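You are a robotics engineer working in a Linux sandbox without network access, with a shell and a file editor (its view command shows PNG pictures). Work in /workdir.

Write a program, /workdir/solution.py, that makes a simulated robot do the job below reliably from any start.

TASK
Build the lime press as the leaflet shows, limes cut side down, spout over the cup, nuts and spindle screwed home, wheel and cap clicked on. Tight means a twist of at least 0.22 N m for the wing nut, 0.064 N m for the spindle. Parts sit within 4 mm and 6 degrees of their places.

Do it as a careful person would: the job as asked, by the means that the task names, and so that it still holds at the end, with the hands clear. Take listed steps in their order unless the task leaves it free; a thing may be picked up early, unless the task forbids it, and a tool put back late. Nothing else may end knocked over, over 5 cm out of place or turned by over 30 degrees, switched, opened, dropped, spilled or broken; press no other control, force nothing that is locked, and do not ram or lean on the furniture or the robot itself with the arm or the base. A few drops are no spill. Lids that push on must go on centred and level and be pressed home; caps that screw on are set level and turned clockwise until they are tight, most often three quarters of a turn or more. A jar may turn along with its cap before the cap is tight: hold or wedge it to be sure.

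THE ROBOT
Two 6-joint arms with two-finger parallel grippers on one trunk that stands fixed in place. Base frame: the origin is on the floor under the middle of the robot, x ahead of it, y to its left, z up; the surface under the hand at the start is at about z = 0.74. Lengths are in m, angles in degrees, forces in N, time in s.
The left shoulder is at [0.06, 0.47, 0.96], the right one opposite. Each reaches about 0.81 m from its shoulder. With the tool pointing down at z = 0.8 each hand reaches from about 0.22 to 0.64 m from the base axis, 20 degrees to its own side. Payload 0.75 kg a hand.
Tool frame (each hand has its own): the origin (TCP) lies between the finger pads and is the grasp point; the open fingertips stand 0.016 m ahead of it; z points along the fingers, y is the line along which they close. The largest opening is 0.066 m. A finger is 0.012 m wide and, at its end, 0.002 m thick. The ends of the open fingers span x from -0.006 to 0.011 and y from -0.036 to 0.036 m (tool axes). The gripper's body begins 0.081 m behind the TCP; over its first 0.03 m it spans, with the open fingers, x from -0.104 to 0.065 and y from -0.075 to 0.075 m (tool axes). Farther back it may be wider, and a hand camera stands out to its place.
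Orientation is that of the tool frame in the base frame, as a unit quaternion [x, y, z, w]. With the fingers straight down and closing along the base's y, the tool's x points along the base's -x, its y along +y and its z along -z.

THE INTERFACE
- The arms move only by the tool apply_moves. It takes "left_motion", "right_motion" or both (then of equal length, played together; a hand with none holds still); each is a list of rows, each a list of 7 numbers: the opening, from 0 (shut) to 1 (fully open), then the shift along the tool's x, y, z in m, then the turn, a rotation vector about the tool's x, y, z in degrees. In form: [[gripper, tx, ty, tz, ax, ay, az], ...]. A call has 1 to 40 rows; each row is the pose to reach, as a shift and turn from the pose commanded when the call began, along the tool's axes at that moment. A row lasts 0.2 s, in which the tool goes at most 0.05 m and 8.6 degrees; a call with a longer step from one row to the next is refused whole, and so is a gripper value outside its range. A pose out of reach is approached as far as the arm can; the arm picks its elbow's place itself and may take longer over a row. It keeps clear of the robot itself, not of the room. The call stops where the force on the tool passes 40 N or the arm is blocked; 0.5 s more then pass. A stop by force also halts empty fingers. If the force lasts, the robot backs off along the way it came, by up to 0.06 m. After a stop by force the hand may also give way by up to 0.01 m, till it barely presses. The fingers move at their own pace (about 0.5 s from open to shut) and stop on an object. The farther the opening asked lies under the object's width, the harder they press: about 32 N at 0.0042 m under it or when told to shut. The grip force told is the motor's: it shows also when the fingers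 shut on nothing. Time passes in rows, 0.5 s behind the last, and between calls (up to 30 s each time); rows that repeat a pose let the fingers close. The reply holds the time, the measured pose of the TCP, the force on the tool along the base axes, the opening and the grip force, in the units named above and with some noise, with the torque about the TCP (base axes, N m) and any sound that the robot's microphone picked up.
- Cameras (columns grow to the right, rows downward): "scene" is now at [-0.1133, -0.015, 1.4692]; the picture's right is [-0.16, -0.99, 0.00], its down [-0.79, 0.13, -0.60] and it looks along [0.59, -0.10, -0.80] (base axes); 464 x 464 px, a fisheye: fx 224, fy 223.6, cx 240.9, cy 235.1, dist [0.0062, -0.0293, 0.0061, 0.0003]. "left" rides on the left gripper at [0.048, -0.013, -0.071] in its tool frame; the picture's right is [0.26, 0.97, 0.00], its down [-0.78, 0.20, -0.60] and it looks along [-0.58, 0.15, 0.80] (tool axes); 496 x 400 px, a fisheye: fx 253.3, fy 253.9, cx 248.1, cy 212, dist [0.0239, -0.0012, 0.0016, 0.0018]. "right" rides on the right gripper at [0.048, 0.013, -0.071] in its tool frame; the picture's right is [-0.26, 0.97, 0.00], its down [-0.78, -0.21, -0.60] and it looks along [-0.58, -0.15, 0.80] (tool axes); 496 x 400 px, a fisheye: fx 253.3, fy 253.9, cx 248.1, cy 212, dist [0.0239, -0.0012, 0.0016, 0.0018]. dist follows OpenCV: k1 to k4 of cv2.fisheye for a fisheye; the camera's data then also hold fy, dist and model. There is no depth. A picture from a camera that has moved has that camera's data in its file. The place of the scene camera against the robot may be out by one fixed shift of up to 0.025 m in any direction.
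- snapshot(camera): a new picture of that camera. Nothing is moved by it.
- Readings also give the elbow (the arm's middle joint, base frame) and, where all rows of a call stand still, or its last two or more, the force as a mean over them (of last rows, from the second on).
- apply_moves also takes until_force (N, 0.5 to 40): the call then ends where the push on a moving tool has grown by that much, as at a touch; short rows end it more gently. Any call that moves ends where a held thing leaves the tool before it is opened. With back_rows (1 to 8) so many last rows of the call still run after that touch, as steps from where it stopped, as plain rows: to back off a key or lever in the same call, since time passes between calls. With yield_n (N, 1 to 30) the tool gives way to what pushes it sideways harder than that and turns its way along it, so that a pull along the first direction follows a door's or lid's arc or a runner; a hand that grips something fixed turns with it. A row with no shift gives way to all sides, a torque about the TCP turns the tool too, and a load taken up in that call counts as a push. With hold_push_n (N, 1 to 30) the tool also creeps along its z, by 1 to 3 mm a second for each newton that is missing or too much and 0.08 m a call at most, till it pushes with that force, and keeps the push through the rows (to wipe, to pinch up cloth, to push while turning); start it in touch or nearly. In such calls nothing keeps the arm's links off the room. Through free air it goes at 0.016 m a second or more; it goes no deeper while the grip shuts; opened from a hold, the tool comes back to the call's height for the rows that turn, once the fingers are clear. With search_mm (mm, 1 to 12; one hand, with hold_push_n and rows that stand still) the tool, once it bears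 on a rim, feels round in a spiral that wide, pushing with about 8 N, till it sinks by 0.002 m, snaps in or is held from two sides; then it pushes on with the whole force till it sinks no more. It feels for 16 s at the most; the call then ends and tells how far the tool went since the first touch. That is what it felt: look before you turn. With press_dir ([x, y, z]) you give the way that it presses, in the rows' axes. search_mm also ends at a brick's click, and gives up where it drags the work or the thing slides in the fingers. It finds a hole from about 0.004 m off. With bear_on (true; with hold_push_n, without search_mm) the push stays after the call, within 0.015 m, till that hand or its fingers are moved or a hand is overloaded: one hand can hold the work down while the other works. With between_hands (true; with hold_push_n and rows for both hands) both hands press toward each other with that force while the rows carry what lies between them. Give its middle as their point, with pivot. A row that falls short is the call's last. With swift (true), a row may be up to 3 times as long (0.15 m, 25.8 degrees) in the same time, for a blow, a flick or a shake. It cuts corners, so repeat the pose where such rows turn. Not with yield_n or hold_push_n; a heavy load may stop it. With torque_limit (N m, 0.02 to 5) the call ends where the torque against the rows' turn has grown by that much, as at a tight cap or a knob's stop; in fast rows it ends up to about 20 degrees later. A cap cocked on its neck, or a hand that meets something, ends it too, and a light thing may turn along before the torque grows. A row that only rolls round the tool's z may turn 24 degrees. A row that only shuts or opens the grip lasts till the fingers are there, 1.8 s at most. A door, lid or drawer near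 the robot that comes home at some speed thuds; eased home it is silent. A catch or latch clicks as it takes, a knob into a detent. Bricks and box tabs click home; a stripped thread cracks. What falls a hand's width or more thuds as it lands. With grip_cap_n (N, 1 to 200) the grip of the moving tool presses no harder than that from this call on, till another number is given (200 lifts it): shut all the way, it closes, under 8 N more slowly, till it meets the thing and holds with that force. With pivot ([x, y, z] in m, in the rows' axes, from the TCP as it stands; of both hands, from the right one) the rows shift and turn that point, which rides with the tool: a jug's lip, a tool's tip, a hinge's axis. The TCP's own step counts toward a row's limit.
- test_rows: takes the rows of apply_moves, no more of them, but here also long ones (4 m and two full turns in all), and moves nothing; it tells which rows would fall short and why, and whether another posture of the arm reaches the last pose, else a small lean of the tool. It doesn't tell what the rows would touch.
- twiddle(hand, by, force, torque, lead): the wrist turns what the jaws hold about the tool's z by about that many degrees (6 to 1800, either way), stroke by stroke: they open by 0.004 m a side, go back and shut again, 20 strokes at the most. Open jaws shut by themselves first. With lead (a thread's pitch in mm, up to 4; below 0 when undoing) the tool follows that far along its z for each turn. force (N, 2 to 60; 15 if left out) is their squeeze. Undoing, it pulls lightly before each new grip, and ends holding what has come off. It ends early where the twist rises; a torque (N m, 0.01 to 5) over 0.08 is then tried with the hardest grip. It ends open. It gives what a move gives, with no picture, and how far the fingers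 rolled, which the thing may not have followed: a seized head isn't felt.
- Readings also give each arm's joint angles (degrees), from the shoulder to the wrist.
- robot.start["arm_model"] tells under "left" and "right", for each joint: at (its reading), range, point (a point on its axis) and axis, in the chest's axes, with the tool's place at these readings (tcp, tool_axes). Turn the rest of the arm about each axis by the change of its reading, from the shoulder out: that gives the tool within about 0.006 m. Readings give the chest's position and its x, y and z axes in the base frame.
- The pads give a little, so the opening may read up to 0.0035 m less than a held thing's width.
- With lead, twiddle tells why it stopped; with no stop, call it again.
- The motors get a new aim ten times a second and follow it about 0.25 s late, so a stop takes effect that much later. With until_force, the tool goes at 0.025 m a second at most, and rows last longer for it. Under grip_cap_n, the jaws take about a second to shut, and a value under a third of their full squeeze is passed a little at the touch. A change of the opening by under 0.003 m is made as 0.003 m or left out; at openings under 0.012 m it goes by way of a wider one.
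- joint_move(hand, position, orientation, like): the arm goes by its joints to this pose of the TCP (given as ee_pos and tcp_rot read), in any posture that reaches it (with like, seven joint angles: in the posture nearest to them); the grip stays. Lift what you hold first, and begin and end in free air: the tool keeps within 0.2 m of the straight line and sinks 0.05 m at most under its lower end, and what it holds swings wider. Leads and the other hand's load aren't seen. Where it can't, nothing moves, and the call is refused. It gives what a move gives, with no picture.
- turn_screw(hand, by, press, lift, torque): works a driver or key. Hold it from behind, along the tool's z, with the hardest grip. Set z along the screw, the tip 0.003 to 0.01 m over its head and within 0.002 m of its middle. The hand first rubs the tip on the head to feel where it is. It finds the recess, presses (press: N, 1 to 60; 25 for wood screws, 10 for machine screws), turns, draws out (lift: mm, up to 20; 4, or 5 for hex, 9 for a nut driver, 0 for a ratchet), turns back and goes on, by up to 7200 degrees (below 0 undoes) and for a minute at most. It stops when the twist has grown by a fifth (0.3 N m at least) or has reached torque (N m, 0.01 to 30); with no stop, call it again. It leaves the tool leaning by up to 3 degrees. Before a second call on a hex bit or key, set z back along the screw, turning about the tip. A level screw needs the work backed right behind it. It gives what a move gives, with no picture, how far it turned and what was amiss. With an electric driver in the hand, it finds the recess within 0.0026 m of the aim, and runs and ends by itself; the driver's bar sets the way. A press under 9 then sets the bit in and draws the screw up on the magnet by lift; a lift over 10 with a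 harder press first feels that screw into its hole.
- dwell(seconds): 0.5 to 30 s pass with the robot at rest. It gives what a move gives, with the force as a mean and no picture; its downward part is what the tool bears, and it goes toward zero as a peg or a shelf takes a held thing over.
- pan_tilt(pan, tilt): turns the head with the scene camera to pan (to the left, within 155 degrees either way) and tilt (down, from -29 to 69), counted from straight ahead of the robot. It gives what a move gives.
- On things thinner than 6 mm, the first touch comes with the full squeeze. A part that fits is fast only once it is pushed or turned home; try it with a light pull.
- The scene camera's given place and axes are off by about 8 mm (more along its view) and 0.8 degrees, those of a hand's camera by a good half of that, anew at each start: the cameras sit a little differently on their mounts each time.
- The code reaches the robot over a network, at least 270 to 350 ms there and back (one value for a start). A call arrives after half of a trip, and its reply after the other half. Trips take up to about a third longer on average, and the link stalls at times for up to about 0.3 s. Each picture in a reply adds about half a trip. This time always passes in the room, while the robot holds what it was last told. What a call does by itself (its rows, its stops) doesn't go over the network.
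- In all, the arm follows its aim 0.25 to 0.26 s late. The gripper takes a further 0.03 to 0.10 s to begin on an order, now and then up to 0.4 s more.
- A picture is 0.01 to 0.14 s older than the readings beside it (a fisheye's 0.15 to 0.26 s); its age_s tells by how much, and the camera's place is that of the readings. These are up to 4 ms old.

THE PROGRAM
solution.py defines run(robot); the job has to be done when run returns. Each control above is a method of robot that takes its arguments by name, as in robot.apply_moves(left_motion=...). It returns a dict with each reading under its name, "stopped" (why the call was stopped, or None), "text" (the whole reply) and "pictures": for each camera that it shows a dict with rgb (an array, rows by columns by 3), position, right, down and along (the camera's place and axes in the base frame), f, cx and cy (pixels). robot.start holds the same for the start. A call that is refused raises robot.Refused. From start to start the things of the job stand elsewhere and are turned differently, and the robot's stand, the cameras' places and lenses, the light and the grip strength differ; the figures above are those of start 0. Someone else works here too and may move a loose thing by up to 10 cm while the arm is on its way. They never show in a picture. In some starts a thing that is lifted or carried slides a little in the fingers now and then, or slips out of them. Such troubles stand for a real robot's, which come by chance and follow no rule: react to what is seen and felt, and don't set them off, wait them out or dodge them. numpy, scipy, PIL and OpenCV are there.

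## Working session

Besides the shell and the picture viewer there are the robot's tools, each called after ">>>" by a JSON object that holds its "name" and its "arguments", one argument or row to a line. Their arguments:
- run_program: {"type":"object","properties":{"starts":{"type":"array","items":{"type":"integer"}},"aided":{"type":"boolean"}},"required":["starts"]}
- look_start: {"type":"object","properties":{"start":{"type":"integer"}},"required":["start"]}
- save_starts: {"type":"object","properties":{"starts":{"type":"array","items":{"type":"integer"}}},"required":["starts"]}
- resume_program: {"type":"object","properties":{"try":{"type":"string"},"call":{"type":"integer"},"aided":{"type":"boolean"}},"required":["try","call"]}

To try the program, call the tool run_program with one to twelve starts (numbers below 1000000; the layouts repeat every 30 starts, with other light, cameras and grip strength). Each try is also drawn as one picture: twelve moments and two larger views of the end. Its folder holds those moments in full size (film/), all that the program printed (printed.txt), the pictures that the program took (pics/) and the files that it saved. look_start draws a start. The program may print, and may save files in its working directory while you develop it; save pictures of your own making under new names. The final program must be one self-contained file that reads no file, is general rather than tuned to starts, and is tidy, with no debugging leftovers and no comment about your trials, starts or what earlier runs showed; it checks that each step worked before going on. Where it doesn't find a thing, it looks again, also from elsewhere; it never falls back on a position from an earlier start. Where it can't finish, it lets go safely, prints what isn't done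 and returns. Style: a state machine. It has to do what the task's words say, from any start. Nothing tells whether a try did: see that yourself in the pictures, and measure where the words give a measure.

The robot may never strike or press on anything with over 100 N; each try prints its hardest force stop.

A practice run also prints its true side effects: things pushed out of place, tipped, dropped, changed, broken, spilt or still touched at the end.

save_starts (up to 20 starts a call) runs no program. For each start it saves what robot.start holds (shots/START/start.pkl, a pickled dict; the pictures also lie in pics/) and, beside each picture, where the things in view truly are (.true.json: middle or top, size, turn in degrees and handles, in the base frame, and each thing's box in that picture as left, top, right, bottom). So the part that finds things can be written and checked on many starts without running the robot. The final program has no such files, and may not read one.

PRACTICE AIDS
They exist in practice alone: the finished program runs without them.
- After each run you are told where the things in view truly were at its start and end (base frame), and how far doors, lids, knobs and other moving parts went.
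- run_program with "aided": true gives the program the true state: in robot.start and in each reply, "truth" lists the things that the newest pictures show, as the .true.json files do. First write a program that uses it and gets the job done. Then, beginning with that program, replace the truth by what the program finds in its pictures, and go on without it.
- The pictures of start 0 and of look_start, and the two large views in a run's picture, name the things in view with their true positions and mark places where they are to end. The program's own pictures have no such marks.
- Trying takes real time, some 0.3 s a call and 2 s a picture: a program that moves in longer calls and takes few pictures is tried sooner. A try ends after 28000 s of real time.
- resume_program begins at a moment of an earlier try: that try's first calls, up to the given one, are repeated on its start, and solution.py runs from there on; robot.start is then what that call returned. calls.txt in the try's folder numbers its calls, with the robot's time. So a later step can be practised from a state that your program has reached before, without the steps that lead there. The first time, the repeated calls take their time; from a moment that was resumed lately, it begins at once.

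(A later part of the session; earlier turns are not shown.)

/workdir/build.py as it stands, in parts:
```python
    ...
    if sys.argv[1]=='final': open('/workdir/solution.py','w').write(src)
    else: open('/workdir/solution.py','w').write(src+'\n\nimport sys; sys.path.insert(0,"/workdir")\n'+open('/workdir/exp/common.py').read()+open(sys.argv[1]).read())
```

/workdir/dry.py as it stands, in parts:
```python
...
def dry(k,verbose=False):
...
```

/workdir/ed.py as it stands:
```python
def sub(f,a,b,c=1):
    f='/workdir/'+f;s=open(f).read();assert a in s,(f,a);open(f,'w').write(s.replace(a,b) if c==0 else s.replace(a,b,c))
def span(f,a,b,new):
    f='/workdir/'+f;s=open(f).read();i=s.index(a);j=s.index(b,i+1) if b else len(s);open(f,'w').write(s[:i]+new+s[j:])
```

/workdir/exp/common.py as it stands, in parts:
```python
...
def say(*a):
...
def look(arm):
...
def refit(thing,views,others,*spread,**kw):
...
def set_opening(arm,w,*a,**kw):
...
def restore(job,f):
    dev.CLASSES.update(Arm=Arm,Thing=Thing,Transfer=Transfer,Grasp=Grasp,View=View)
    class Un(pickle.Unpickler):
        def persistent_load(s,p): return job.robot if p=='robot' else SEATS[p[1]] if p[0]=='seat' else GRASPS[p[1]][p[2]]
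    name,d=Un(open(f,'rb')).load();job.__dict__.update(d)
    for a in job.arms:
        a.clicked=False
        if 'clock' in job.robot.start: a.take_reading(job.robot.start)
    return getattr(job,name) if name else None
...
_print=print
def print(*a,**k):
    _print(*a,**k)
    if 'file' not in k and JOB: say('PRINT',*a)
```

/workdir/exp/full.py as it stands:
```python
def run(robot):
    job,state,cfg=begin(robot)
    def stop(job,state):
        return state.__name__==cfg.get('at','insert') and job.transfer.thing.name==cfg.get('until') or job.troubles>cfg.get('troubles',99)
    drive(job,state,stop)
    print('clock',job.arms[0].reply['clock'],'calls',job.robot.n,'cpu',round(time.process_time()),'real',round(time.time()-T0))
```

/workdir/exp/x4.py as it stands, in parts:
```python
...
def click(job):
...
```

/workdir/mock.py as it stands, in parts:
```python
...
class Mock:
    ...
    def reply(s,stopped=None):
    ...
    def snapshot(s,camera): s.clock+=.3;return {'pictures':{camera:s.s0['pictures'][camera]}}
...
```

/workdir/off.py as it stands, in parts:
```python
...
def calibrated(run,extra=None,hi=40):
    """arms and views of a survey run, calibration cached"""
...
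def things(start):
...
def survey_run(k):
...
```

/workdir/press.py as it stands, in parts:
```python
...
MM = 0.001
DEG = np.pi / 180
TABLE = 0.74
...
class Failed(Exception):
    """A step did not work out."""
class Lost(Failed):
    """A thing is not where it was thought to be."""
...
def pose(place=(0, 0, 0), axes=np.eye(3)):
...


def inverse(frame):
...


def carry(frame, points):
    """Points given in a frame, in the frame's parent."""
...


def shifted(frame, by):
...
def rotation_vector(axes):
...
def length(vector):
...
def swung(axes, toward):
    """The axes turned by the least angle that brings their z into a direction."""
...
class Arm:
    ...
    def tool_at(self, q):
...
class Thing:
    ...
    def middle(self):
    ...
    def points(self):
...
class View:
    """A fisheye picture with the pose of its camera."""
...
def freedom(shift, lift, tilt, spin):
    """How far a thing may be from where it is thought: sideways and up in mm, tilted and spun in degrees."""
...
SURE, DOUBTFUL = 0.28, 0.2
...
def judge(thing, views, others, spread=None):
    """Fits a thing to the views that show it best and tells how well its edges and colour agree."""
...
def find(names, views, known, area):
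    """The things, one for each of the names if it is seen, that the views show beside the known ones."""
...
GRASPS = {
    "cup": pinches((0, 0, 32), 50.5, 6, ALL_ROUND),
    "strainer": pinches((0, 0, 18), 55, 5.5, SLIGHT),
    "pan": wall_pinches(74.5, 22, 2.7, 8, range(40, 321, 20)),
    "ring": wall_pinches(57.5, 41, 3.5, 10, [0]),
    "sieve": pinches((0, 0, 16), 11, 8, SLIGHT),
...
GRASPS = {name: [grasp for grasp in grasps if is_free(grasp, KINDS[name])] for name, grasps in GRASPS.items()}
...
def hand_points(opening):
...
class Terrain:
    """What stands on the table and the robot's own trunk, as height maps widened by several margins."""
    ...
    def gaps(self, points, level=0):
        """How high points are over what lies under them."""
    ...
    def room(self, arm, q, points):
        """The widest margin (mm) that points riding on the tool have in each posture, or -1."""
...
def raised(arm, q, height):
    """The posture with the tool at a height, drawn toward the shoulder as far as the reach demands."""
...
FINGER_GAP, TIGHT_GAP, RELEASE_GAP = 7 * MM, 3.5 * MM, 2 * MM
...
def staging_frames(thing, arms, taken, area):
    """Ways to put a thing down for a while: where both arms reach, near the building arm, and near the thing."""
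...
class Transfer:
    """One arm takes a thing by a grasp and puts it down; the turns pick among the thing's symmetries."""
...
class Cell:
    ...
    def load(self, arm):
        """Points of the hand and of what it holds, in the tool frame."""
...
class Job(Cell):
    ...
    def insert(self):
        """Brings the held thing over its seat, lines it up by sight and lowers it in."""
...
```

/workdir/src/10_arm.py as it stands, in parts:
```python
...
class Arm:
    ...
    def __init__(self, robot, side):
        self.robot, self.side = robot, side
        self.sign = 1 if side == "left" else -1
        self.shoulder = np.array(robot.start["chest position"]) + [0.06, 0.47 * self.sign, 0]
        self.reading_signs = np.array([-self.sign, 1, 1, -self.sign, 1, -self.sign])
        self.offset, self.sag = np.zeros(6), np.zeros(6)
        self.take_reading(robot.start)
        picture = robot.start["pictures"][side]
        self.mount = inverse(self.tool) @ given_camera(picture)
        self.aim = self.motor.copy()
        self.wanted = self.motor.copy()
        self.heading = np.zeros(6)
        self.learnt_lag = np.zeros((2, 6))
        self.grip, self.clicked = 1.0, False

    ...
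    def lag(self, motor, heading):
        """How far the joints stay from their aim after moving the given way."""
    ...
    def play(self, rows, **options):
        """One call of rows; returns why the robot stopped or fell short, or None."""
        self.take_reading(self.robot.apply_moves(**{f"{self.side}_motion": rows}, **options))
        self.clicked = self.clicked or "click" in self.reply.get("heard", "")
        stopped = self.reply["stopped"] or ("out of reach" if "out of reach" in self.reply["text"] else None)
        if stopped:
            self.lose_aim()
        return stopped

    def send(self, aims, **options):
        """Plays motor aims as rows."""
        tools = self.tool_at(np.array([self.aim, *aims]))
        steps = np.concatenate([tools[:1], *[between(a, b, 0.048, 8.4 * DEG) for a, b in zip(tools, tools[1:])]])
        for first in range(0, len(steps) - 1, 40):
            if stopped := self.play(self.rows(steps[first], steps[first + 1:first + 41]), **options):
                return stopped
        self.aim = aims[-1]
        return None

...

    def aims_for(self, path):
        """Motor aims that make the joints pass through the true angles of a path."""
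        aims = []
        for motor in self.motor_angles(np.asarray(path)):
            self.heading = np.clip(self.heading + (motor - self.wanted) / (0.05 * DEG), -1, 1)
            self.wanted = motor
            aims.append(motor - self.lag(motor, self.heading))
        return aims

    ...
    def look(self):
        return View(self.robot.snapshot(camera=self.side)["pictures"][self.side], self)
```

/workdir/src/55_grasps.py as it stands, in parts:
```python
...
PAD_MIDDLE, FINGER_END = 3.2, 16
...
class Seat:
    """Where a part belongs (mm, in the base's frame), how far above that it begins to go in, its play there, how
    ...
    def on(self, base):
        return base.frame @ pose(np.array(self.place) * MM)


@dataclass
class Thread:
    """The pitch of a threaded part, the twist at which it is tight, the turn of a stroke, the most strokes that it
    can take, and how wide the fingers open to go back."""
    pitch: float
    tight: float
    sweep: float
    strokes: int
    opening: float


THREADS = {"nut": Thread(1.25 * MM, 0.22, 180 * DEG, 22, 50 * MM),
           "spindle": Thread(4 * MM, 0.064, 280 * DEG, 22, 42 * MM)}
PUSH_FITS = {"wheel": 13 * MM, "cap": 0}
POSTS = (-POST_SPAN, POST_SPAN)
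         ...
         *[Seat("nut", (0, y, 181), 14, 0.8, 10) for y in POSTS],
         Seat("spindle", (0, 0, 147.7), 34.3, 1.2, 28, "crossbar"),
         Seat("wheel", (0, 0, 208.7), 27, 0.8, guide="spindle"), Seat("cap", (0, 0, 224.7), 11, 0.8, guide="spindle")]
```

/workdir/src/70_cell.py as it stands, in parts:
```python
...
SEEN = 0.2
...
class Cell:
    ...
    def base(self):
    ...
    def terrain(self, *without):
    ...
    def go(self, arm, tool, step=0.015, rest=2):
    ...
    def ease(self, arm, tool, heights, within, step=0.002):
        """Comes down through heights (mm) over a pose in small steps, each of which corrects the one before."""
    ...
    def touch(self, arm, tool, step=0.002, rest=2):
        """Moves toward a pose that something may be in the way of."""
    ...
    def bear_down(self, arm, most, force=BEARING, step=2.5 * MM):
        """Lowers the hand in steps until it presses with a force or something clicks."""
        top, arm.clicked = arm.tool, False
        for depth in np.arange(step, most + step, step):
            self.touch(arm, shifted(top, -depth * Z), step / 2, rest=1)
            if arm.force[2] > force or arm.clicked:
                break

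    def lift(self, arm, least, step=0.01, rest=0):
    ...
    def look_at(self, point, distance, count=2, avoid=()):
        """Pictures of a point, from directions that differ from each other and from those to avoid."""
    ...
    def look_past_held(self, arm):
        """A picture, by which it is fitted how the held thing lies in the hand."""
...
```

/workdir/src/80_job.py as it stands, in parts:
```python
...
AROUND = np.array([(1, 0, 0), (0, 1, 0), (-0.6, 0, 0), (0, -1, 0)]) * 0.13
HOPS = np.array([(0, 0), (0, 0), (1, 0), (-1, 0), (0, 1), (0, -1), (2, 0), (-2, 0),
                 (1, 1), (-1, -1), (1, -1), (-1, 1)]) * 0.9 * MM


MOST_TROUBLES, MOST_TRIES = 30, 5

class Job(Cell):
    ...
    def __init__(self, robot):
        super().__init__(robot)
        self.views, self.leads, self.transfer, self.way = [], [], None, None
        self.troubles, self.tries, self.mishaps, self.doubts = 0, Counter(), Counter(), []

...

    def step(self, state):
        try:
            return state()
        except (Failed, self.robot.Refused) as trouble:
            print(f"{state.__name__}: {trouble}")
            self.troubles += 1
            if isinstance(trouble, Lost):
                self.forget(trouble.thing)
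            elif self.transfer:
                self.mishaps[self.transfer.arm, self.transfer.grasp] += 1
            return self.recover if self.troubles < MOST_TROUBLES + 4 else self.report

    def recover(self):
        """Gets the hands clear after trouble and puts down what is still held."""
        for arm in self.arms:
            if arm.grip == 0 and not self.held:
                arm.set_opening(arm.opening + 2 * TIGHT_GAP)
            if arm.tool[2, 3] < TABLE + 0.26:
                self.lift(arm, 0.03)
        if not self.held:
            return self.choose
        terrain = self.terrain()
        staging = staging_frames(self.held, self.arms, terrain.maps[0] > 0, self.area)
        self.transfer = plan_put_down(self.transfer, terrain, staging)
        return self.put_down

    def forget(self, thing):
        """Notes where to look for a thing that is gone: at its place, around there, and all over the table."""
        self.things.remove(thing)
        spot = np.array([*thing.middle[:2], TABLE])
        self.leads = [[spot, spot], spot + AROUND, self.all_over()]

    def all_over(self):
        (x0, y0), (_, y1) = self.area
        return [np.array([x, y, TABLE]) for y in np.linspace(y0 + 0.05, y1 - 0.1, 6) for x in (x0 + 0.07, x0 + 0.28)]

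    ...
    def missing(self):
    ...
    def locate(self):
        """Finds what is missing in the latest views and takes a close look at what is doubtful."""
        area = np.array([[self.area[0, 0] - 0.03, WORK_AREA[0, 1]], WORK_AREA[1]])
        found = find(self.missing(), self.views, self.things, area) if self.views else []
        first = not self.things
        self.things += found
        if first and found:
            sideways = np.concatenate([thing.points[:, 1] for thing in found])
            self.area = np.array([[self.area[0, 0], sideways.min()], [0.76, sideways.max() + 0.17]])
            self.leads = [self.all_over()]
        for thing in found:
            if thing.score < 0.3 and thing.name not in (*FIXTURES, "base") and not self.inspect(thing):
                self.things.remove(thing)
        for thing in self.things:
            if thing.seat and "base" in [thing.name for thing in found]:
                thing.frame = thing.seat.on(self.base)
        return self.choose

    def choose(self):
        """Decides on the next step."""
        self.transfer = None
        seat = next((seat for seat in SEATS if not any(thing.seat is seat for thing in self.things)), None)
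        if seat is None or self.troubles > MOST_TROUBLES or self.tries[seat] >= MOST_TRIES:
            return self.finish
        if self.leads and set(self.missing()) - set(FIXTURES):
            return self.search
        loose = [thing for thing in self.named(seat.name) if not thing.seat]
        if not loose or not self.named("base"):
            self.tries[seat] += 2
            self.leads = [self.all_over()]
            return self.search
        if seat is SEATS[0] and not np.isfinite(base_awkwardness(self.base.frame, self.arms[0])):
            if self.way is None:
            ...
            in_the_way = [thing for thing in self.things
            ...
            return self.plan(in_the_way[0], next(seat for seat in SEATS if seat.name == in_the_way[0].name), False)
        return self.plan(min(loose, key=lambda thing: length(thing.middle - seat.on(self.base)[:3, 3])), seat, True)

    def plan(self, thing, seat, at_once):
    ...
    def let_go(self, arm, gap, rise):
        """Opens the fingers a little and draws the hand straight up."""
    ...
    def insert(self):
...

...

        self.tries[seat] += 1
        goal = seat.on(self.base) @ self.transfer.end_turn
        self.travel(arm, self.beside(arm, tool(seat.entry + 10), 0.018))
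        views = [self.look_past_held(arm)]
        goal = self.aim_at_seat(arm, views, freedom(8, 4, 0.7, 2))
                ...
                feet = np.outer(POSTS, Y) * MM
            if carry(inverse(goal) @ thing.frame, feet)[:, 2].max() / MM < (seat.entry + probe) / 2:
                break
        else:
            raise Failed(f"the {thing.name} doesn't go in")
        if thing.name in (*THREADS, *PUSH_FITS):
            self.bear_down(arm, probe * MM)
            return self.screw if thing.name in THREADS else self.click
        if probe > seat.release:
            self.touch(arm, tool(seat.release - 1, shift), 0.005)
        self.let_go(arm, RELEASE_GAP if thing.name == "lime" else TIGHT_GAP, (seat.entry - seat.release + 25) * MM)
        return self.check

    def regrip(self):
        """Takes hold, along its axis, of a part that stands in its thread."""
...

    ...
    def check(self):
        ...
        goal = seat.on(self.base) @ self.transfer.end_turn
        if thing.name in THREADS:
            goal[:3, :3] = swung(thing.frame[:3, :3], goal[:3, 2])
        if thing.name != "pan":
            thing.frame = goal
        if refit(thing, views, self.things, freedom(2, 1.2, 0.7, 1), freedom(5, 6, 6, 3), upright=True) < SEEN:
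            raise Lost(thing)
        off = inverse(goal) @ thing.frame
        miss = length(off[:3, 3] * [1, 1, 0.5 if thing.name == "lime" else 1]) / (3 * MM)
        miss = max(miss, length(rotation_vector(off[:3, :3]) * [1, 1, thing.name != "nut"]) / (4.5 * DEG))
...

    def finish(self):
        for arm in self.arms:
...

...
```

```bash
cd /workdir && python3 - <<'E'
from ed import *
A,G,C,J='src/10_arm.py','src/55_grasps.py','src/70_cell.py','src/80_job.py'
sub(A,'self.grip, self.clicked = 1.0, False','self.grip, self.snapped = 1.0, False')
sub(A,'''        self.clicked = self.clicked or "click" in self.reply.get("heard", "")
''','''        self.listen(self.reply)
''')
sub(A,'''    def send(self, aims, **options):''','''    def listen(self, reply):
        self.snapped = self.snapped or any(sound in str(reply.get("heard")) for sound in ("snap", "click"))

    def send(self, aims, **options):''')
sub(A,'''    def aims_for(self, path):''','''    def relax(self):
        """Takes the push off by aiming at where the arm is."""
        self.wanted, self.heading = self.motor.copy(), np.zeros(6)
        self.send([self.motor - self.lag(self.motor, self.heading)] * 2)

    def aims_for(self, path):''')
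sub(A,'''        return View(self.robot.snapshot(camera=self.side)["pictures"][self.side], self)''','''        reply = self.robot.snapshot(camera=self.side)
        self.listen(reply)
        return View(reply["pictures"][self.side], self)''')
sub(G,'Thread(4 * MM, 0.064, 280 * DEG, 22, 42 * MM)','Thread(4 * MM, 0.11, 280 * DEG, 12, 42 * MM)')
sub(G,'the twist at which it is tight, the turn','the twist that it is tightened to, the turn')
sub(G,'Seat("spindle", (0, 0, 147.7), 34.3, 1.2, 28, "crossbar"),\n         Seat("wheel", (0, 0, 208.7), 27, 0.8, guide="spindle"), Seat("cap", (0, 0, 224.7), 11, 0.8, guide="spindle")]',
 'Seat("spindle", (0, 0, 148.3), 33.7, 1.2, 28, "crossbar"),\n         Seat("wheel", (0, 0, 209.8), 26.5, 0.8, guide="spindle"), Seat("cap", (0, 0, 231), 6, 0.8, guide="spindle")]')
sub(C,'''        """Lowers the hand in steps until it presses with a force or something clicks."""
        top, arm.clicked = arm.tool, False
        for depth in np.arange(step, most + step, step):
            self.touch(arm, shifted(top, -depth * Z), step / 2, rest=1)
            if arm.force[2] > force or arm.clicked:
                break
''','''        """Lowers the hand in steps until it presses with a force or something has snapped on."""
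        top = arm.tool
        for depth in np.arange(step, most + step, step):
            if arm.force[2] > force or arm.snapped:
                break
            self.touch(arm, shifted(top, -depth * Z), step / 2, rest=1)
''')
sub(C,'''            if not self.held:
                raise Lost(base)''','''            if not self.held and not built:
                raise Lost(base)''')
E
grep -n "heard" runs/029_start0/*.txt | head; cat dry.py; cat mock.py
```

```text
runs/029_start0/trace.txt:70:1173 2413s/112    l 2 TOUCH [470.4 193.5 953.1] err [  0.   -0.2 -16.8] [ 0.2 -1.4  0.3] F [-0.3 -0.1 22.5] op53.0  ['heard: snap']
runs/029_start0/trace.txt:148:1240 2536s/247    l 2 TOUCH [469.2 193.8 982.9] err [ 0.   0.1 -4.9] [-0.  -0.4 -0.1] F [ 1.2 -0.8 11.9] op16.7  ['heard: snap']
runs/029_start0/trace.txt:151:1241 2536s/248 NOTE looked h231.8 q6=-3.3 Fz11.9 op16.7 ['heard: snap']
"""kinematic dry run of the planners"""
import off,det,press as P,numpy as np,sys,time,pickle,cv2
from press import *
def draw(things,extra,out):
    h=P.height_map(things);im=cv2.applyColorMap(np.clip(np.sqrt(np.maximum(h,0))*5,0,255).astype(np.uint8),cv2.COLORMAP_TURBO)
    if extra is not None: im[extra]=im[extra]//2+100
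    return cv2.resize(im[150:850,350:1600][::-1,::-1],None,fx=.4,fy=.4,interpolation=cv2.INTER_AREA)
def dry(k,verbose=False):
    arms,_=off.calibrated(off.survey_run(k));things=det.things(k);edge=pickle.load(open(f'tmp/det{k}.pkl','rb'))[1]
    base=things[0];ys=np.concatenate([t.points[:,1] for t in things]);area=np.array([[edge,min(ys)],[0.76,max(ys)+.17]])
    t0=time.time();frames=plan_drag(base,things,arms,area);cover=swept_cells(frames);c,holds=rod_holds(frames,arms,Terrain([t for t in things if t.name in FIXTURES],arms))
    line=f'{k}: base {base.frame[:2,3].round(2)} {bearing(base.frame[:3,0])/DEG:.0f} -> {frames[-1][:2,3].round(2)} {bearing(frames[-1][:3,0])/DEG:.0f} hold {c:.1f} awk {base_awkwardness(frames[-1],arms[0]):.1f} {time.time()-t0:.0f}s |'
    im=[off.label(draw(things,cover,None),k)]
    Q={a.side:a.solve(pose((0.3,0.4*a.sign,1.03),pointing_down())) for a in arms}
    def do(th,seat,keep=None):
        others=[t for t in things if t is not th];terr=Terrain(others,arms);taken=terr.maps[0]>0
        if keep is not None: taken=taken|keep
        tr=plan_transfer(th,seat,base,arms,terr,staging_frames(th,arms,taken,area),keep is None)
        if tr.seat: tr.goal=tr.seat.on(base)@tr.end_turn
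        a=tr.arm;t1=th.frame@tr.start_turn@tr.grasp.tool;t2=shifted(tr.goal,Z*(tr.seat.release*MM if tr.seat else 0))@tr.grasp.tool;hp=hand_points(opening_for(tr.grasp,TIGHT_GAP))
        q1=a.solve(shifted(t1,Z*.04));pickle.dump((Q[a.side],q1,[(t.name,t.frame) for t in things]),open(f'tmp/route{k}.pkl','wb'));r1=route(a,Q[a.side],q1,Terrain(things,arms),hp)
        q2=a.solve(shifted(t2,Z*(.03+((tr.seat.entry-tr.seat.release)*MM if tr.seat else 0))))
        r2=route(a,q1,q2,terr,np.concatenate([hp,carry(inverse(tr.grasp.tool),th.kind.points[::4])]));Q[a.side]=q2
        rm=[terr.room(a,a.solve(t)[None],hand_points(opening_for(tr.grasp,g)))[0] for t,g in((t1,TIGHT_GAP),(t2,RELEASE_GAP))]
        th.frame=tr.seat.on(base) if tr.seat else tr.goal;th.seat=tr.seat
        ln=[angle_between(t[:3,2],-Z)/DEG for t in(t1,t2)]
        if verbose: print(th.name,a.side,'seat' if tr.seat else th.frame[:3,3],'lean',np.round(ln),'room',rm,'q',np.round(a.solve(t1)/DEG),np.round(a.solve(t2)/DEG),len(r1),len(r2),'top',a.tool_at(r2)[:,2,3].max().round(2))
        return f' {th.name}{a.side[0].upper()}'+(f'{max(ln):.0f}' if max(ln)>25 else '')+(f'!{min(rm)}' if min(rm)<4 else '')
    n=0
    try:
        for th in things:
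            if th.name not in (*FIXTURES,'base') and cover[map_cells(th.points)].any(): line+=do(th,next(s for s in SEATS if s.name==th.name),cover);n+=1
        base.frame=frames[-1];line+=' ||';im.append(draw(things,None,None))
        for seat in SEATS:
            c=[t for t in things if t.name==seat.name and not t.seat]
            if not c: line+=f' NO-{seat.name}';continue
            th=min(c,key=lambda t:length(t.middle-arms[0].shoulder))
            for _ in range(4):
                s=do(th,seat);n+=1
                if verbose or not th.seat or '!' in s or s[-1].isdigit(): line+=s
                if th.seat: break
    except Failed as e:
        line+=f' FAILED {th.name} {e}'
        terr=Terrain([t for t in things if t is not th],arms);st=staging_frames(th,arms,terr.maps[0]>0,area)
        line+=f' [at {th.frame[:3,3].round(3)} axis {th.frame[:3,2].round(2)} y {th.frame[:3,1].round(2)} pick {[grasp_costs(a,th.name,th.frame[None],terr)[0].min().round(1) for a in arms]} staging {len(st)} {[grasp_costs(a,th.name,st,terr)[0].min(initial=99).round(1) for a in arms]}]'.replace('np.float64','')
        im.append(draw(things,None,None))
    print(line,n,f'{time.time()-t0:.0f}s',flush=True)
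    cv2.imwrite(f'tmp/dry{k}.png',np.hstack(im))
if __name__=='__main__':
    ks=eval(sys.argv[1])
    for k in ks:
        try: dry(k,len(ks)==1)
        except Failed as e: print(k,'FAILED',e)
"""python3 mock.py : runs solution.py (harness build) from the checkpoint in tmp/cfg.json on a kinematic mock; fits always succeed"""
import os,sys,json,pickle,numpy as np,time
sys.path.insert(0,'/workdir');os.makedirs('/workdir/runs/mock',exist_ok=True);os.chdir('/workdir/runs/mock')
import solution as S,dev
from scipy.spatial.transform import Rotation as Rot
class Refused(Exception): pass
class Mock:
    Refused=Refused
    def __init__(s):
        s.s0=pickle.load(open('/workdir/shots/0/start.pkl','rb'));s.start={'pictures':{}};s.clock=0;s.aim={};s.op={};s.rolled=0
    def reply(s,stopped=None):
        r=dict(clock=s.clock,stopped=stopped,text='',pictures={})
        for a in S.JOB.arms:
            h=a.side;q=s.aim.setdefault(h,a.aim.copy());m=q+a.lag(q,a.heading)*1.0;e,_,_,t=S.chain(a.shoulder,m)
            r.update({h+'_joint angles':np.insert(m*a.reading_signs/S.DEG,2,0),h+'_ee_pos':t[:3,3],h+'_tcp_rot':Rot.from_matrix(t[:3,:3]).as_quat(),h+'_elbow':e,h+'_opening':s.op.setdefault(h,a.opening),h+'_grip_force':0,h+'_contact_force':[0,0,0],h+'_moment':[0,0,0]})
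        return r
    def apply_moves(s,**kw):
        stop=None;s.clock+=.85
        for a in S.JOB.arms:
            rows=kw.get(a.side+'_motion')
            if not rows: continue
            json.dumps(kw);assert 1<=len(rows)<=40;rows=np.array(rows);assert np.isfinite(rows).all()
            q=s.aim.setdefault(a.side,a.aim.copy());T=a.tool_at(q)@S.pose(rows[:,1:4],Rot.from_rotvec(rows[:,4:],degrees=True).as_matrix())
            d=S.inverse(np.array([a.tool_at(q),*T[:-1]]))@T;pure=not rows[:,[1,2,4,5]].any()
            if S.length(d[:,:3,3]).max()>.05 or S.length(S.rotation_vector(d[:,:3,:3])).max()>(24 if pure else 8.6)*S.DEG: raise Refused('step')
            n=a.solve(T[-1]);n[5]=q[5]+rows[-1,6]*S.DEG if pure else n[5];assert np.isfinite(n).all() and abs(n[5])<181*S.DEG,n
            s.aim[a.side]=n;s.clock+=.2*len(rows);t=S.JOB.transfer
            w=.0076 if not t else t.grasp.width
            s.op[a.side]=rows[-1,0]*.066 if rows[-1,0]>0 else w-.0005
            if 'torque_limit' in kw:
                s.rolled+=rows[-1,6]
                if s.rolled>700: stop='torque';s.rolled=650 if s.rolled<2000 and rows[-1,6]>40 else 0
        return s.reply(stop)
    def joint_move(s,hand,position,orientation,like):
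        a=S.JOB.arms[hand=='right'];s.aim[hand]=np.delete(like,2)*S.DEG*a.reading_signs;return s.reply()
    def snapshot(s,camera): s.clock+=.3;return {'pictures':{camera:s.s0['pictures'][camera]}}
S.fit_pose=lambda shape,frame,*a,**k:(frame.copy(),.5)
S.aim_spout=lambda *a:None
if __name__=='__main__': S.run(Mock())
```

```bash
cd /workdir && python3 - <<'E'
from ed import *
A,G,C,J='src/10_arm.py','src/55_grasps.py','src/70_cell.py','src/80_job.py'
sub(G,'PUSH_FITS = {"wheel": 13 * MM, "cap": 0}','PUSH_FITS = {"wheel": 30, "cap": 19}')
sub(G,'''        return base.frame @ pose(np.array(self.place) * MM)
''','''        return base.frame @ pose(np.array(self.place) * MM)

    def offset(self, thing, base):
        """Where a thing is, in mm from its place."""
        return (inverse(self.on(base)) @ thing.frame)[:3, 3] / MM
''')
sub(J,'''(1, -1), (-1, 1)]) * 0.9 * MM


MOST_TROUBLES''','''(1, -1), (-1, 1)]) * 0.9 * MM
MOST_TROUBLES''')
sub(J,'self.views, self.leads, self.transfer, self.way = [], [], None, None','self.views, self.leads, self.lost, self.transfer, self.way = [], [], None, None, None')
span(J,'    def step(self, state):','    def recover(self):','''    def step(self, state):
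        try:
            return state()
        except (Failed, self.robot.Refused, ValueError, IndexError) as trouble:
            print(f"{state.__name__}: {trouble}")
            self.troubles += 1
            if isinstance(trouble, Lost):
                self.forget(trouble.thing)
            if self.transfer:
                self.mishaps[self.transfer.arm, self.transfer.grasp] += 1
            excess = self.troubles - MOST_TROUBLES
            return self.recover if excess < 4 else self.abandon if excess == 4 else self.report

''')
span(J,'    def forget(self, thing):','    def all_over(self):','''    def abandon(self):
        """Lowers what is still held until it bears on something and lets go of it there."""
        if self.held:
            self.bear_down(self.transfer.arm, 0.35, step=8 * MM)
            self.let_go(self.transfer.arm, TIGHT_GAP, 0.05)
        return self.finish

    def forget(self, thing):
        """Notes where to look for a thing that is gone: at its place, around there, and all over the table."""
        self.things.remove(thing)
        self.lost, spot = thing, thing.middle - max(self.terrain().gaps(thing.middle), 0) * Z
        self.leads = [[spot, spot], np.array([*spot[:2], TABLE]) + AROUND, self.all_over()]

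''')
sub(J,'''        found = find(self.missing(), self.views, self.things, area) if self.views else []
''','''        lost, self.lost = self.lost, None
        if lost and self.views and judge(lost, self.views, self.things) > SURE:
            self.things.append(lost)
        found = find(self.missing(), self.views, self.things, area) if self.views else []
''')
sub(J,'''        return self.plan(min(loose, key=lambda thing: length(thing.middle - seat.on(self.base)[:3, 3])), seat, True)
''','''        thing = min(loose, key=lambda thing: length(seat.offset(thing, self.base)))
        offset = seat.offset(thing, self.base)
        if thing.name in THREADS and length(offset[:2]) < 5 and -8 < offset[2] < seat.entry:
            self.tries[seat] += 1
            self.transfer = Transfer(self.arms[0], thing, None, None, None, seat)
            return self.regrip
        return self.plan(thing, seat, True)
''')
sub(J,'''        self.tries[seat] += 1
        goal = seat.on(self.base) @ self.transfer.end_turn
        self.travel''','''        self.tries[seat] += 1
        arm.snapped = False
        goal = seat.on(self.base) @ self.transfer.end_turn
        self.travel''')
sub(J,'''            if carry(inverse(goal) @ thing.frame, feet)[:, 2].max() / MM < (seat.entry + probe) / 2:''','''            if arm.snapped or carry(inverse(goal) @ thing.frame, feet)[:, 2].max() / MM < (seat.entry + probe) / 2:''')
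sub(J,'''        if thing.name in (*THREADS, *PUSH_FITS):
            self.bear_down(arm, probe * MM)
            return self.screw if thing.name in THREADS else self.click
        if probe > seat.release:
            self.touch(arm, tool(seat.release - 1, shift), 0.005)
''','''        if thing.name in THREADS:
            self.bear_down(arm, probe * MM)
            return self.screw
        if probe > seat.release:
            self.touch(arm, tool(seat.release - 1, shift), 0.005)
        if thing.name in PUSH_FITS:
            return self.click
''')
sub(J,'''    def regrip(self):''','''    def click(self):
        """Pushes the held wheel or cap onto the spindle's pin until it snaps on."""
        arm, thing, seat = self.transfer.arm, self.held, self.transfer.seat
        self.bear_down(arm, 0.035, PUSH_FITS[thing.name], 3 * MM)
        arm.relax()
        if not arm.snapped:
            self.look_past_held(arm)
            if seat.offset(thing, self.base)[2] > 3.5:
                raise Failed(f"the {thing.name} doesn't go on")
        self.let_go(arm, TIGHT_GAP, 0.035)
        return self.check if arm.snapped else self.press

    def press(self):
        """Presses with the fingertips on a wheel or cap that the grip was too weak to push home."""
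        arm, thing = self.transfer.arm, self.transfer.thing
        refit(thing, [arm.look()], self.things, freedom(2, 4, 2, 1))
        top = np.array([*thing.middle[:2], thing.points[:, 2].max()])
        tool = pose(top, swung(arm.tool[:3, :3], -Z)) @ pose(np.array([-PAD_MIDDLE, 0, -FINGER_END]) * MM)
        arm.set_opening(13 * MM if thing.name == "wheel" else 0)
        self.ease(arm, tool, (14, 3), 0.7 * MM)
        self.bear_down(arm, 0.04, 34, 3 * MM)
        arm.relax()
        self.go(arm, shifted(arm.tool, 0.025 * Z))
        return self.check

    def regrip(self):''')
span(J,'''        if refit(thing, views, self.things, freedom(2, 1.2, 0.7, 1)''','''    def finish(self):''','''        spreads, start = (freedom(2, 1.2, 0.7, 1), freedom(5, 6, 6, 3)), thing.frame
        if refit(thing, views, self.things, *spreads, upright=True) < SEEN:
            thing.frame = start
            if refit(thing, self.look_at(thing.middle, 0.16), self.things, *spreads, upright=True) < SEEN:
                raise Lost(thing)
        off = inverse(goal) @ thing.frame
        miss = length(off[:3, 3] * [1, 1, 0.5 if thing.name == "lime" else 1]) / (3 * MM)
        miss = max(miss, length(rotation_vector(off[:3, :3]) * [1, 1, thing.name != "nut"]) / (4.5 * DEG))
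        if thing.name in PUSH_FITS:
            miss = 0 if arm.snapped else max(miss, 1)
        if miss < 1 or miss < 2 and self.tries[seat] > 2:
            thing.seat = seat
            self.doubts += [f"the {thing.name} may not be quite home"] * bool(miss >= 1)
        return self.choose

''')
sub('exp/common.py',"a.clicked=False","a.snapped=False")
sub('exp/common.py',"""    if 'file' not in k and JOB: say('PRINT',*a)""","""    if 'file' not in k and JOB: say('PRINT',*a)
    if 'file' not in k and isinstance(__import__('sys').exception(),(ValueError,IndexError)): _print(traceback.format_exc());say(traceback.format_exc())""")
sub('dry.py',"staging_frames(th,arms,taken,area),keep is None)","staging_frames(th,arms,taken,area),Counter(),keep is None)")
E
grep -n "fit  spindle\|fit  base" runs/029_start0/trace.txt | cut -c1-120 | head -20; cat par.sh; python3 build.py exp/full.py; time bash par.sh dry.py "range(30)" | cut -c1-260 | sed 's/ ||.*FAILED/ FAILED/' | awk '{print $1, $NF, $(NF-1), ($0 ~ /FAILED|NO-/ ? $0 : "")}' | tr '\n' ';'
```

```text
40:1148 2377s/53    fit  base [1148] 0.45 [1.1 0.2 0.2] [ 0.  -0.1  0.1] 0.1s
41:1148 2377s/53    fit  spindle [1148] 0.48 [-1.2  0.5  0. ] [ 0.  0. -0.] 0.0s
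44:1150 2380s/57    fit  base [1148, 1150] 0.51 [-0.2 -0.   0. ] [ 0. -0.  0.] 0.1s
45:1150 2380s/57    fit  spindle [1148, 1150] 0.46 [-0.  0. -0.] [-0. -0.  0.] 0.1s
136:1231 2521s/223    fit  base [1231] 0.46 [-0.2  0.3  0.4] [ 0.1 -0.  -0.1] 0.1s
137:1231 2521s/223    fit  spindle [1231] 0.24 [-0.3 -0.1 -0. ] [0. 0. 0.] 0.1s
140:1233 2525s/227    fit  base [1231, 1233] 0.48 [-0.  -0.2 -0.1] [0.  0.1 0. ] 0.1s
141:1233 2525s/227    fit  spindle [1231, 1233] 0.28 [0.2 0.  0. ] [ 0.  0. -0.] 0.1s
export OMP_NUM_THREADS=1 OPENBLAS_NUM_THREADS=1
python3 $1 "list($2)[::2]" > tmp/p0.txt 2>&1 & python3 $1 "list($2)[1::2]" > tmp/p1.txt 2>&1; wait; cat tmp/p0.txt tmp/p1.txt | sort -n
0: 34s 32 ;1: 37s 36 ;2: 32s 35 ;3: ax 0.744] 3: base [0.48 0.09] -180 -> [0.45 0.2 ] 140 hold 1.9 awk 0.2 2s | panL plateL spindleR29 FAILED nut no hand can bring the nut to its place [at [ 0.662 -0.127  0.744] ax;4: 35s 36 ;5: 31s 34 ;6: 37s 38 ;7: 35s 34 ;8: 5s 3 8: base [0.57 0.09] 180 -> [0.43 0.2 ] 150 hold 2.3 awk 0.0 2s | plateL strainerL nutL50 FAILED cup the left arm has no free way [at [0.366 0.006 0.741] axis [ 0.   -0.01  1.  ] y [-0.08  1.    0.01] pick [(0.9), (1.0)] staging 12 [(0.8), (0.8)]] 3 5s;9: 40s 34 ;10: 32s 32 ;11: 40s 35 ;12: 40s 38 ;13: 40s 34 ;14: 41s 35 ;15: 34s 34 ;16: 0.42 [ 16: base [0.47 0.09] -180 -> [0.46 0.2 ] 140 hold 1.8 awk 1.3 2s | panL plateL spindleR FAILED nut no hand can bring the nut to its place [at [0.573 0.025 0.749] axis [ 0.42  ;17: axis 0.745] 17: base [0.51 0.08] 178 -> [0.46 0.2 ] 148 hold 1.8 awk 1.0 3s | panL FAILED spindle no hand can bring the spindle to its place [at [0.207 0.089 0.745] axis ;18: 41s 36 ;19: 32s 32 ;20: plac its 20: base [ 0.57 -0.01] 179 -> [0.43 0.16] 149 hold 1.7 awk 1.3 2s | panL plateL strainerL spindleL FAILED nut no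 hand can bring the nut to its plac;21: 31s 34 ;22: 36s 35 ;23: 37s 34 ;24: 38s 36 ;25: 30s 32 25: base [0.44 0.05] -90 -> [0.33 0.12] -90 hold 1.6 awk 1.2 2s | strainerL || limeR limeL25!2 limeR limeL25 limeR limeL25 sleeveR sleeveR crossbarR crossbarL washerR washerR nutR nutR47 spindleR spindleL45 wheelR30 NO-cap 32 30s;26: 34s 34 ;27: 36s 35 ;28: [0 axis 28: base [ 0.45 -0.  ] 175 -> [0.42 0.2 ] 155 hold 1.8 awk 0.0 2s | panL plateL FAILED nut no hand can bring the nut to its place [at [ 0.734 -0.365  0.742] axis [0;29: 0.18 [ 29: base [0.49 0.1 ] -180 -> [0.46 0.18] 140 hold 1.8 awk 2.2 2s | panL FAILED nut no hand can bring the nut to its place [at [ 0.715 -0.366  0.75 ] axis [ 0.18;
real	8m50.330s
user	16m51.750s
sys	0m4.955s
```

```bash
cd /workdir && cat tmp/p0.txt tmp/p1.txt | sort -n | grep FAILED | sed 's/base.*|\(.*\)FAILED/\1 FAILED/' | cut -c1-330; cat det.py | head -40; python3 - <<'E'
import json,glob
for k in (3,16,20,28,29,17):
    seen={}
    for f in glob.glob(f'/workdir/shots/{k}/pics/*.true.json'):
        d=json.load(open(f))
        for t in (d if isinstance(d,list) else d.get('things',[])):
            if 'nut' in t['name'] or 'spindle' in t['name']: seen[str(t.get('middle'))]=(t['name'],t.get('size'),t.get('turn'))
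    print(k,seen)
E
```

```text
3:  limeL38!2 limeR limeL25 limeR limeL25 sleeveL40 sleeveR crossbarR washerR washerR nutR50  FAILED nut no hand can bring the nut to its place [at [ 0.662 -0.127  0.744] axis [ 0.99 -0.07 -0.08] y [ 0.05  0.97 -0.23] pick [(inf), (inf)] staging 336 [(0.8), (0.8)]] 26 26s
8:   FAILED cup the left arm has no free way [at [0.366 0.006 0.741] axis [ 0.   -0.01  1.  ] y [-0.08  1.    0.01] pick [(0.9), (1.0)] staging 12 [(0.8), (0.8)]] 3 5s
16:  limeL25!2 limeR limeL25 limeR limeL25 sleeveR41 sleeveR crossbarR washerR washerR  FAILED nut no hand can bring the nut to its place [at [0.573 0.025 0.749] axis [ 0.42  0.91 -0.05] y [-0.9   0.42  0.03] pick [(inf), (inf)] staging 336 [(0.8), (0.9)]] 24 31s
17:  limeL26!2 limeR limeL25 limeR limeL25 sleeveR sleeveR crossbarR washerR washerR nutR nutR50 nutR50  FAILED spindle no hand can bring the spindle to its place [at [0.207 0.089 0.745] axis [ 0.03  1.   -0.07] y [-1.    0.04  0.05] pick [(inf), (inf)] staging 168 [(0.8), (0.8)]] 27 37s
20:  cupR limeR limeL25!2 limeR limeL25 limeR limeL25!2 sleeveR sleeveR crossbarR crossbarL washerR washerR nutR52  FAILED nut no hand can bring the nut to its place [at [ 0.755 -0.317  0.75 ] axis [-0.67 -0.74 -0.05] y [ 0.73 -0.67  0.12] pick [(inf), (inf)] staging 336 [(0.8), (0.8)]] 30 28s
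28:  cupR limeR limeL25!2 limeR limeL25 limeR limeL25!2 sleeveR sleeveR crossbarR washerR washerR  FAILED nut no hand can bring the nut to its place [at [ 0.734 -0.365  0.742] axis [0.66 0.75 0.04] y [-0.75  0.64  0.16] pick [(inf), (inf)] staging 336 [(0.8), (0.8)]] 25 29s
29:  limeR limeL25!2 limeR limeL25 limeR limeL25!2 sleeveR sleeveR50 crossbarR washerR washerR nutR60  FAILED nut no hand can bring the nut to its place [at [ 0.715 -0.366  0.75 ] axis [ 0.18  0.98 -0.08] y [-0.98  0.18 -0.  ] pick [(inf), (inf)] staging 336 [(0.8), (0.8)]] 25 38s
import off,press as P,numpy as np,sys,time,pickle
NAMES={'screw press base':'base','juice cup':'cup','pip strainer':'strainer','juice pan':'pan','slotted press ring':'ring','brass sieve':'sieve','lime half':'lime','press plate':'plate','brass sleeve':'sleeve','wing nut':'nut','hand wheel':'wheel','end cap':'cap'}
def truth(k): return sorted([(NAMES.get(t['name'],t['name']),np.array(t['centre']),t) for t in off.things(k)],key=lambda x:x[0]!='base')
ALL=[n for n in P.KINDS for _ in range(P.COUNTS.get(n,1))]
def mid(t): return P.carry(t.frame,(t.kind.corners.min(0)+t.kind.corners.max(0))/2)
def things(k):
    out=[]
    for n,f,s in pickle.load(open(f'/workdir/tmp/det{k}.pkl','rb'))[0]: out.append(P.Thing(n,f));out[-1].score=s
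    return out
if __name__=='__main__':
  for k in eval(sys.argv[1]):
    a,V=off.calibrated(off.survey_run(k));T=truth(k);t0=time.time();area=P.WORK_AREA.copy();area[0,0]=P.table_edge(V)-0.03
    known=P.find(ALL,V,[],area)
    T=[(nn,c+mid(known[0])-T[0][1],t) for nn,c,t in T]
    miss=[(nn,round(min([P.length(c-mid(th))*1e3 for th in known if th.name==nn]+[999]))) for nn,c,_ in T]
    print(k,f'{time.time()-t0:.0f}s','wrong',[m for m in miss if m[1]>12],'missing',[n for n in set(ALL) if ALL.count(n)>sum(t.name==n for t in known)],'weak',[(t.name,round(t.score,2)) for t in known if t.score<0.28],flush=True)
    pickle.dump(([(t.name,t.frame,t.score) for t in known],area[0,0]+0.03),open(f'tmp/det{k}.pkl','wb'))
3 {'None': ('wing nut', [0.04, 0.017, 0.023], None)}
16 {'None': ('wing nut', [0.04, 0.017, 0.023], None)}
20 {'None': ('wing nut', [0.04, 0.017, 0.023], None)}
28 {'None': ('wing nut', [0.04, 0.017, 0.023], None)}
29 {'None': ('wing nut', [0.04, 0.017, 0.023], None)}
17 {'None': ('wing nut', [0.04, 0.017, 0.023], None)}
```

```bash
cd /workdir && cat > tmp/t1.py <<'E'
import sys;sys.path.insert(0,'/workdir')
import off,det,press as P,numpy as np,pickle
from press import *
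np.set_printoptions(precision=2,suppress=True,linewidth=200)
arms,_=off.calibrated(off.survey_run(8))
for g in GRASPS['nut']: print(round(g.width*1e3),g.tool[:3,2].round(2),end='; ')
print()
q0,q1,th=pickle.load(open('tmp/route8.pkl','rb'));things=[Thing(n,f) for n,f in th];a=arms[0]
print(q0/DEG,a.tool_at(q0)[:3,3],q1/DEG,a.tool_at(q1)[:3,3],[(t.name,t.middle.round(2)) for t in things if t.name in('base','leaflet','nut')])
terr=Terrain(things,arms);hp=hand_points(.058)
for z in np.arange(0,.3,.04):
    q=raised(a,q0,a.tool_at(q0)[2,3]+z);print(q/DEG,a.tool_at(q)[:3,3],terr.room(a,q[None],hp),terr.room(a,q[None],hand_points(.046)))
E
python3 tmp/t1.py
```

```text
17 [ 0.  0. -1.]; 17 [-0.   -0.17 -0.98]; 17 [ 0.    0.17 -0.98]; 17 [-0.   -0.34 -0.94]; 17 [ 0.    0.34 -0.94]; 17 [-0.   -0.5  -0.87]; 17 [ 0.    0.5  -0.87]; 39 [ 0.  0. -1.]; 39 [-0.26  0.   -0.97]; 39 [ 0.26  0.   -0.97]; 39 [-0.5   0.   -0.87]; 39 [ 0.5   0.   -0.87]; 39 [-0.64  0.   -0.77]; 39 [ 0.64  0.   -0.77]; 39 [-0.87  0.   -0.5 ]; 39 [ 0.87  0.   -0.5 ]; 39 [-0.77  0.   -0.64]; 39 [ 0.77  0.   -0.64]; 39 [-0.94  0.   -0.34]; 39 [ 0.94  0.   -0.34]; 39 [-1.  0. -0.]; 39 [ 1.  0. -0.]; 39 [-0.94  0.    0.34]; 39 [0.94 0.   0.34]; 39 [-0.77  0.    0.64]; 39 [0.77 0.   0.64]; 11 [-1.  0. -0.]; 11 [-0.94  0.34 -0.  ]; 11 [-1.  0. -0.]; 11 [-0.94  0.34 -0.  ]; 
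[-39.8   40.   100.63  26.35  84.27  21.56] [0.35 0.34 0.79] [-56.75  51.39  53.76   0.28  75.45  -1.46] [0.37 0.   0.82] [('base', array([0.43, 0.19, 0.84])), ('leaflet', array([0.73, 0.13, 0.87])), ('nut', array([ 0.34, -0.26,  0.75])), ('nut', array([0.35, 0.35, 0.75]))]
[-39.8   40.   100.63  26.35  84.27  21.56] [0.35 0.34 0.79] [-1] [-1]
[-39.8   34.42 101.14  26.21  88.82  23.81] [0.35 0.34 0.83] [18] [18]
[-39.8   29.33 100.65  26.27  93.82  26.28] [0.35 0.34 0.87] [18] [18]
[-39.8   24.82  99.16  26.57  99.2   28.96] [0.35 0.34 0.91] [18] [18]
[-39.8   20.98  96.66  27.18 104.85  31.89] [0.35 0.34 0.95] [18] [18]
[-39.8   17.87  93.15  28.17 110.71  35.12] [0.35 0.34 0.99] [18] [18]
[-39.8   15.57  88.59  29.63 116.73  38.74] [0.35 0.34 1.03] [18] [18]
[-39.8   14.14  82.9   31.71 122.    42.92] [0.35 0.34 1.07] [18] [18]
```

```bash
cd /workdir && cat > tmp/t1.py <<'E'
import sys;sys.path.insert(0,'/workdir')
import dry,press as P,numpy as np
from press import *
np.set_printoptions(precision=2,suppress=True,linewidth=200)
_r=P.route
def route(a,q0,q1,terr,pts):
    try: return _r(a,q0,q1,terr,pts)
    except Failed:
        for q in (q0,q1):
            print(a.tool_at(q)[:3].round(2),q/DEG)
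            for z in np.arange(0,.3,.025):
                r=raised(a,q,a.tool_at(q)[2,3]+z);g=terr.gaps(carry(a.tool_at(r),pts));print(a.tool_at(r)[:3,3],terr.room(a,r[None],pts),pts[g.argmin()]*1e3,round(g.min()*1e3),round(terr.gaps(carry(a.tool_at(r),pts),-1).min()*1e3))
        raise
dry.route=route
dry.dry(8,True)
E
python3 tmp/t1.py | cut -c1-200
```

```text
plate left [0.41 0.41 0.74] lean [0. 0.] room [np.int64(18), np.int64(18)] q [-22.  24. 118.  -1.  38.  -5.] [ -9.  23. 120.   0.  37.   6.] 15 9 top 0.84
strainer left [0.51 0.45 0.74] lean [1. 0.] room [np.int64(18), np.int64(18)] q [-38.  30. 107.  -0.  43.   3.] [-2. 36. 95.  0. 49. -2.] 13 16 top 0.83
nut left [0.35 0.35 0.74] lean [39. 50.] room [np.int64(18), np.int64(18)] q [-30.  51.  79. -32.  78. 141.] [-40.  44. 100.  27.  81.  20.] 31 28 top 0.88
[[-0.17  0.97 -0.2   0.35]
 [ 0.62  0.26  0.74  0.34]
 [ 0.77  0.   -0.64  0.79]] [-39.8   40.   100.63  26.35  84.27  21.56]
[0.35 0.34 0.79] [-1] [-95.    11.57 -91.  ] -35 -35
[0.35 0.34 0.82] [-1] [-95.    11.57 -91.  ] -10 -10
[0.35 0.34 0.84] [18] [-95.    11.57 -91.  ] 15 15
[0.35 0.34 0.87] [18] [-95.    11.57 -91.  ] 40 40
[0.35 0.34 0.89] [18] [-95.    11.57 -91.  ] 65 65
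[0.35 0.34 0.92] [18] [-95.    11.57 -91.  ] 90 90
[0.35 0.34 0.94] [18] [-95.    11.57 -91.  ] 115 115
[0.35 0.34 0.97] [18] [-95.    11.57 -91.  ] 140 140
[0.35 0.34 0.99] [18] [-95.    11.57 -91.  ] 165 165
[0.35 0.34 1.02] [18] [-95.    11.57 -91.  ] 190 190
[0.35 0.34 1.04] [18] [-95.    11.57 -91.  ] 215 215
[0.35 0.34 1.07] [18] [-95.    11.57 -91.  ] 240 240
[[-0.57  0.82 -0.    0.37]
 [ 0.82  0.57  0.01  0.  ]
 [ 0.01  0.01 -1.    0.82]] [-56.75  51.39  53.76   0.28  75.45  -1.46]
[0.37 0.   0.82] [18] [ -1.3  -31.05  16.  ] 66 26
[0.37 0.   0.85] [18] [ -1.3  -31.05  16.  ] 91 51
[0.37 0.   0.87] [18] [ -1.3  -31.05  16.  ] 116 76
[0.37 0.   0.9 ] [18] [ -1.3  -31.05  16.  ] 141 101
[0.37 0.   0.92] [18] [ -1.3  -31.05  16.  ] 166 126
[0.36 0.01 0.95] [18] [ -1.3  -31.05  16.  ] 191 151
[0.36 0.02 0.97] [18] [ -1.3  -31.05  16.  ] 216 176
[0.35 0.03 1.  ] [18] [ -1.3  -31.05  16.  ] 241 201
[0.35 0.04 1.02] [18] [ -1.3  -31.05  16.  ] 266 158
[0.34 0.05 1.05] [18] [ 26.    71.11 -70.  ] 266 155
[0.33 0.06 1.07] [18] [ 17.33  71.11 -70.  ] 208 174
[0.32 0.07 1.1 ] [18] [  0.    71.11 -70.  ] 233 199
8: base [0.57 0.09] 180 -> [0.43 0.2 ] 150 hold 2.3 awk 0.0 3s | plateL strainerL nutL50 || FAILED cup the left arm has no free way [at [0.37 0.01 0.74] axis [ 0.   -0.01  1.  ] y [-0.08  1.    0.01] 
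```

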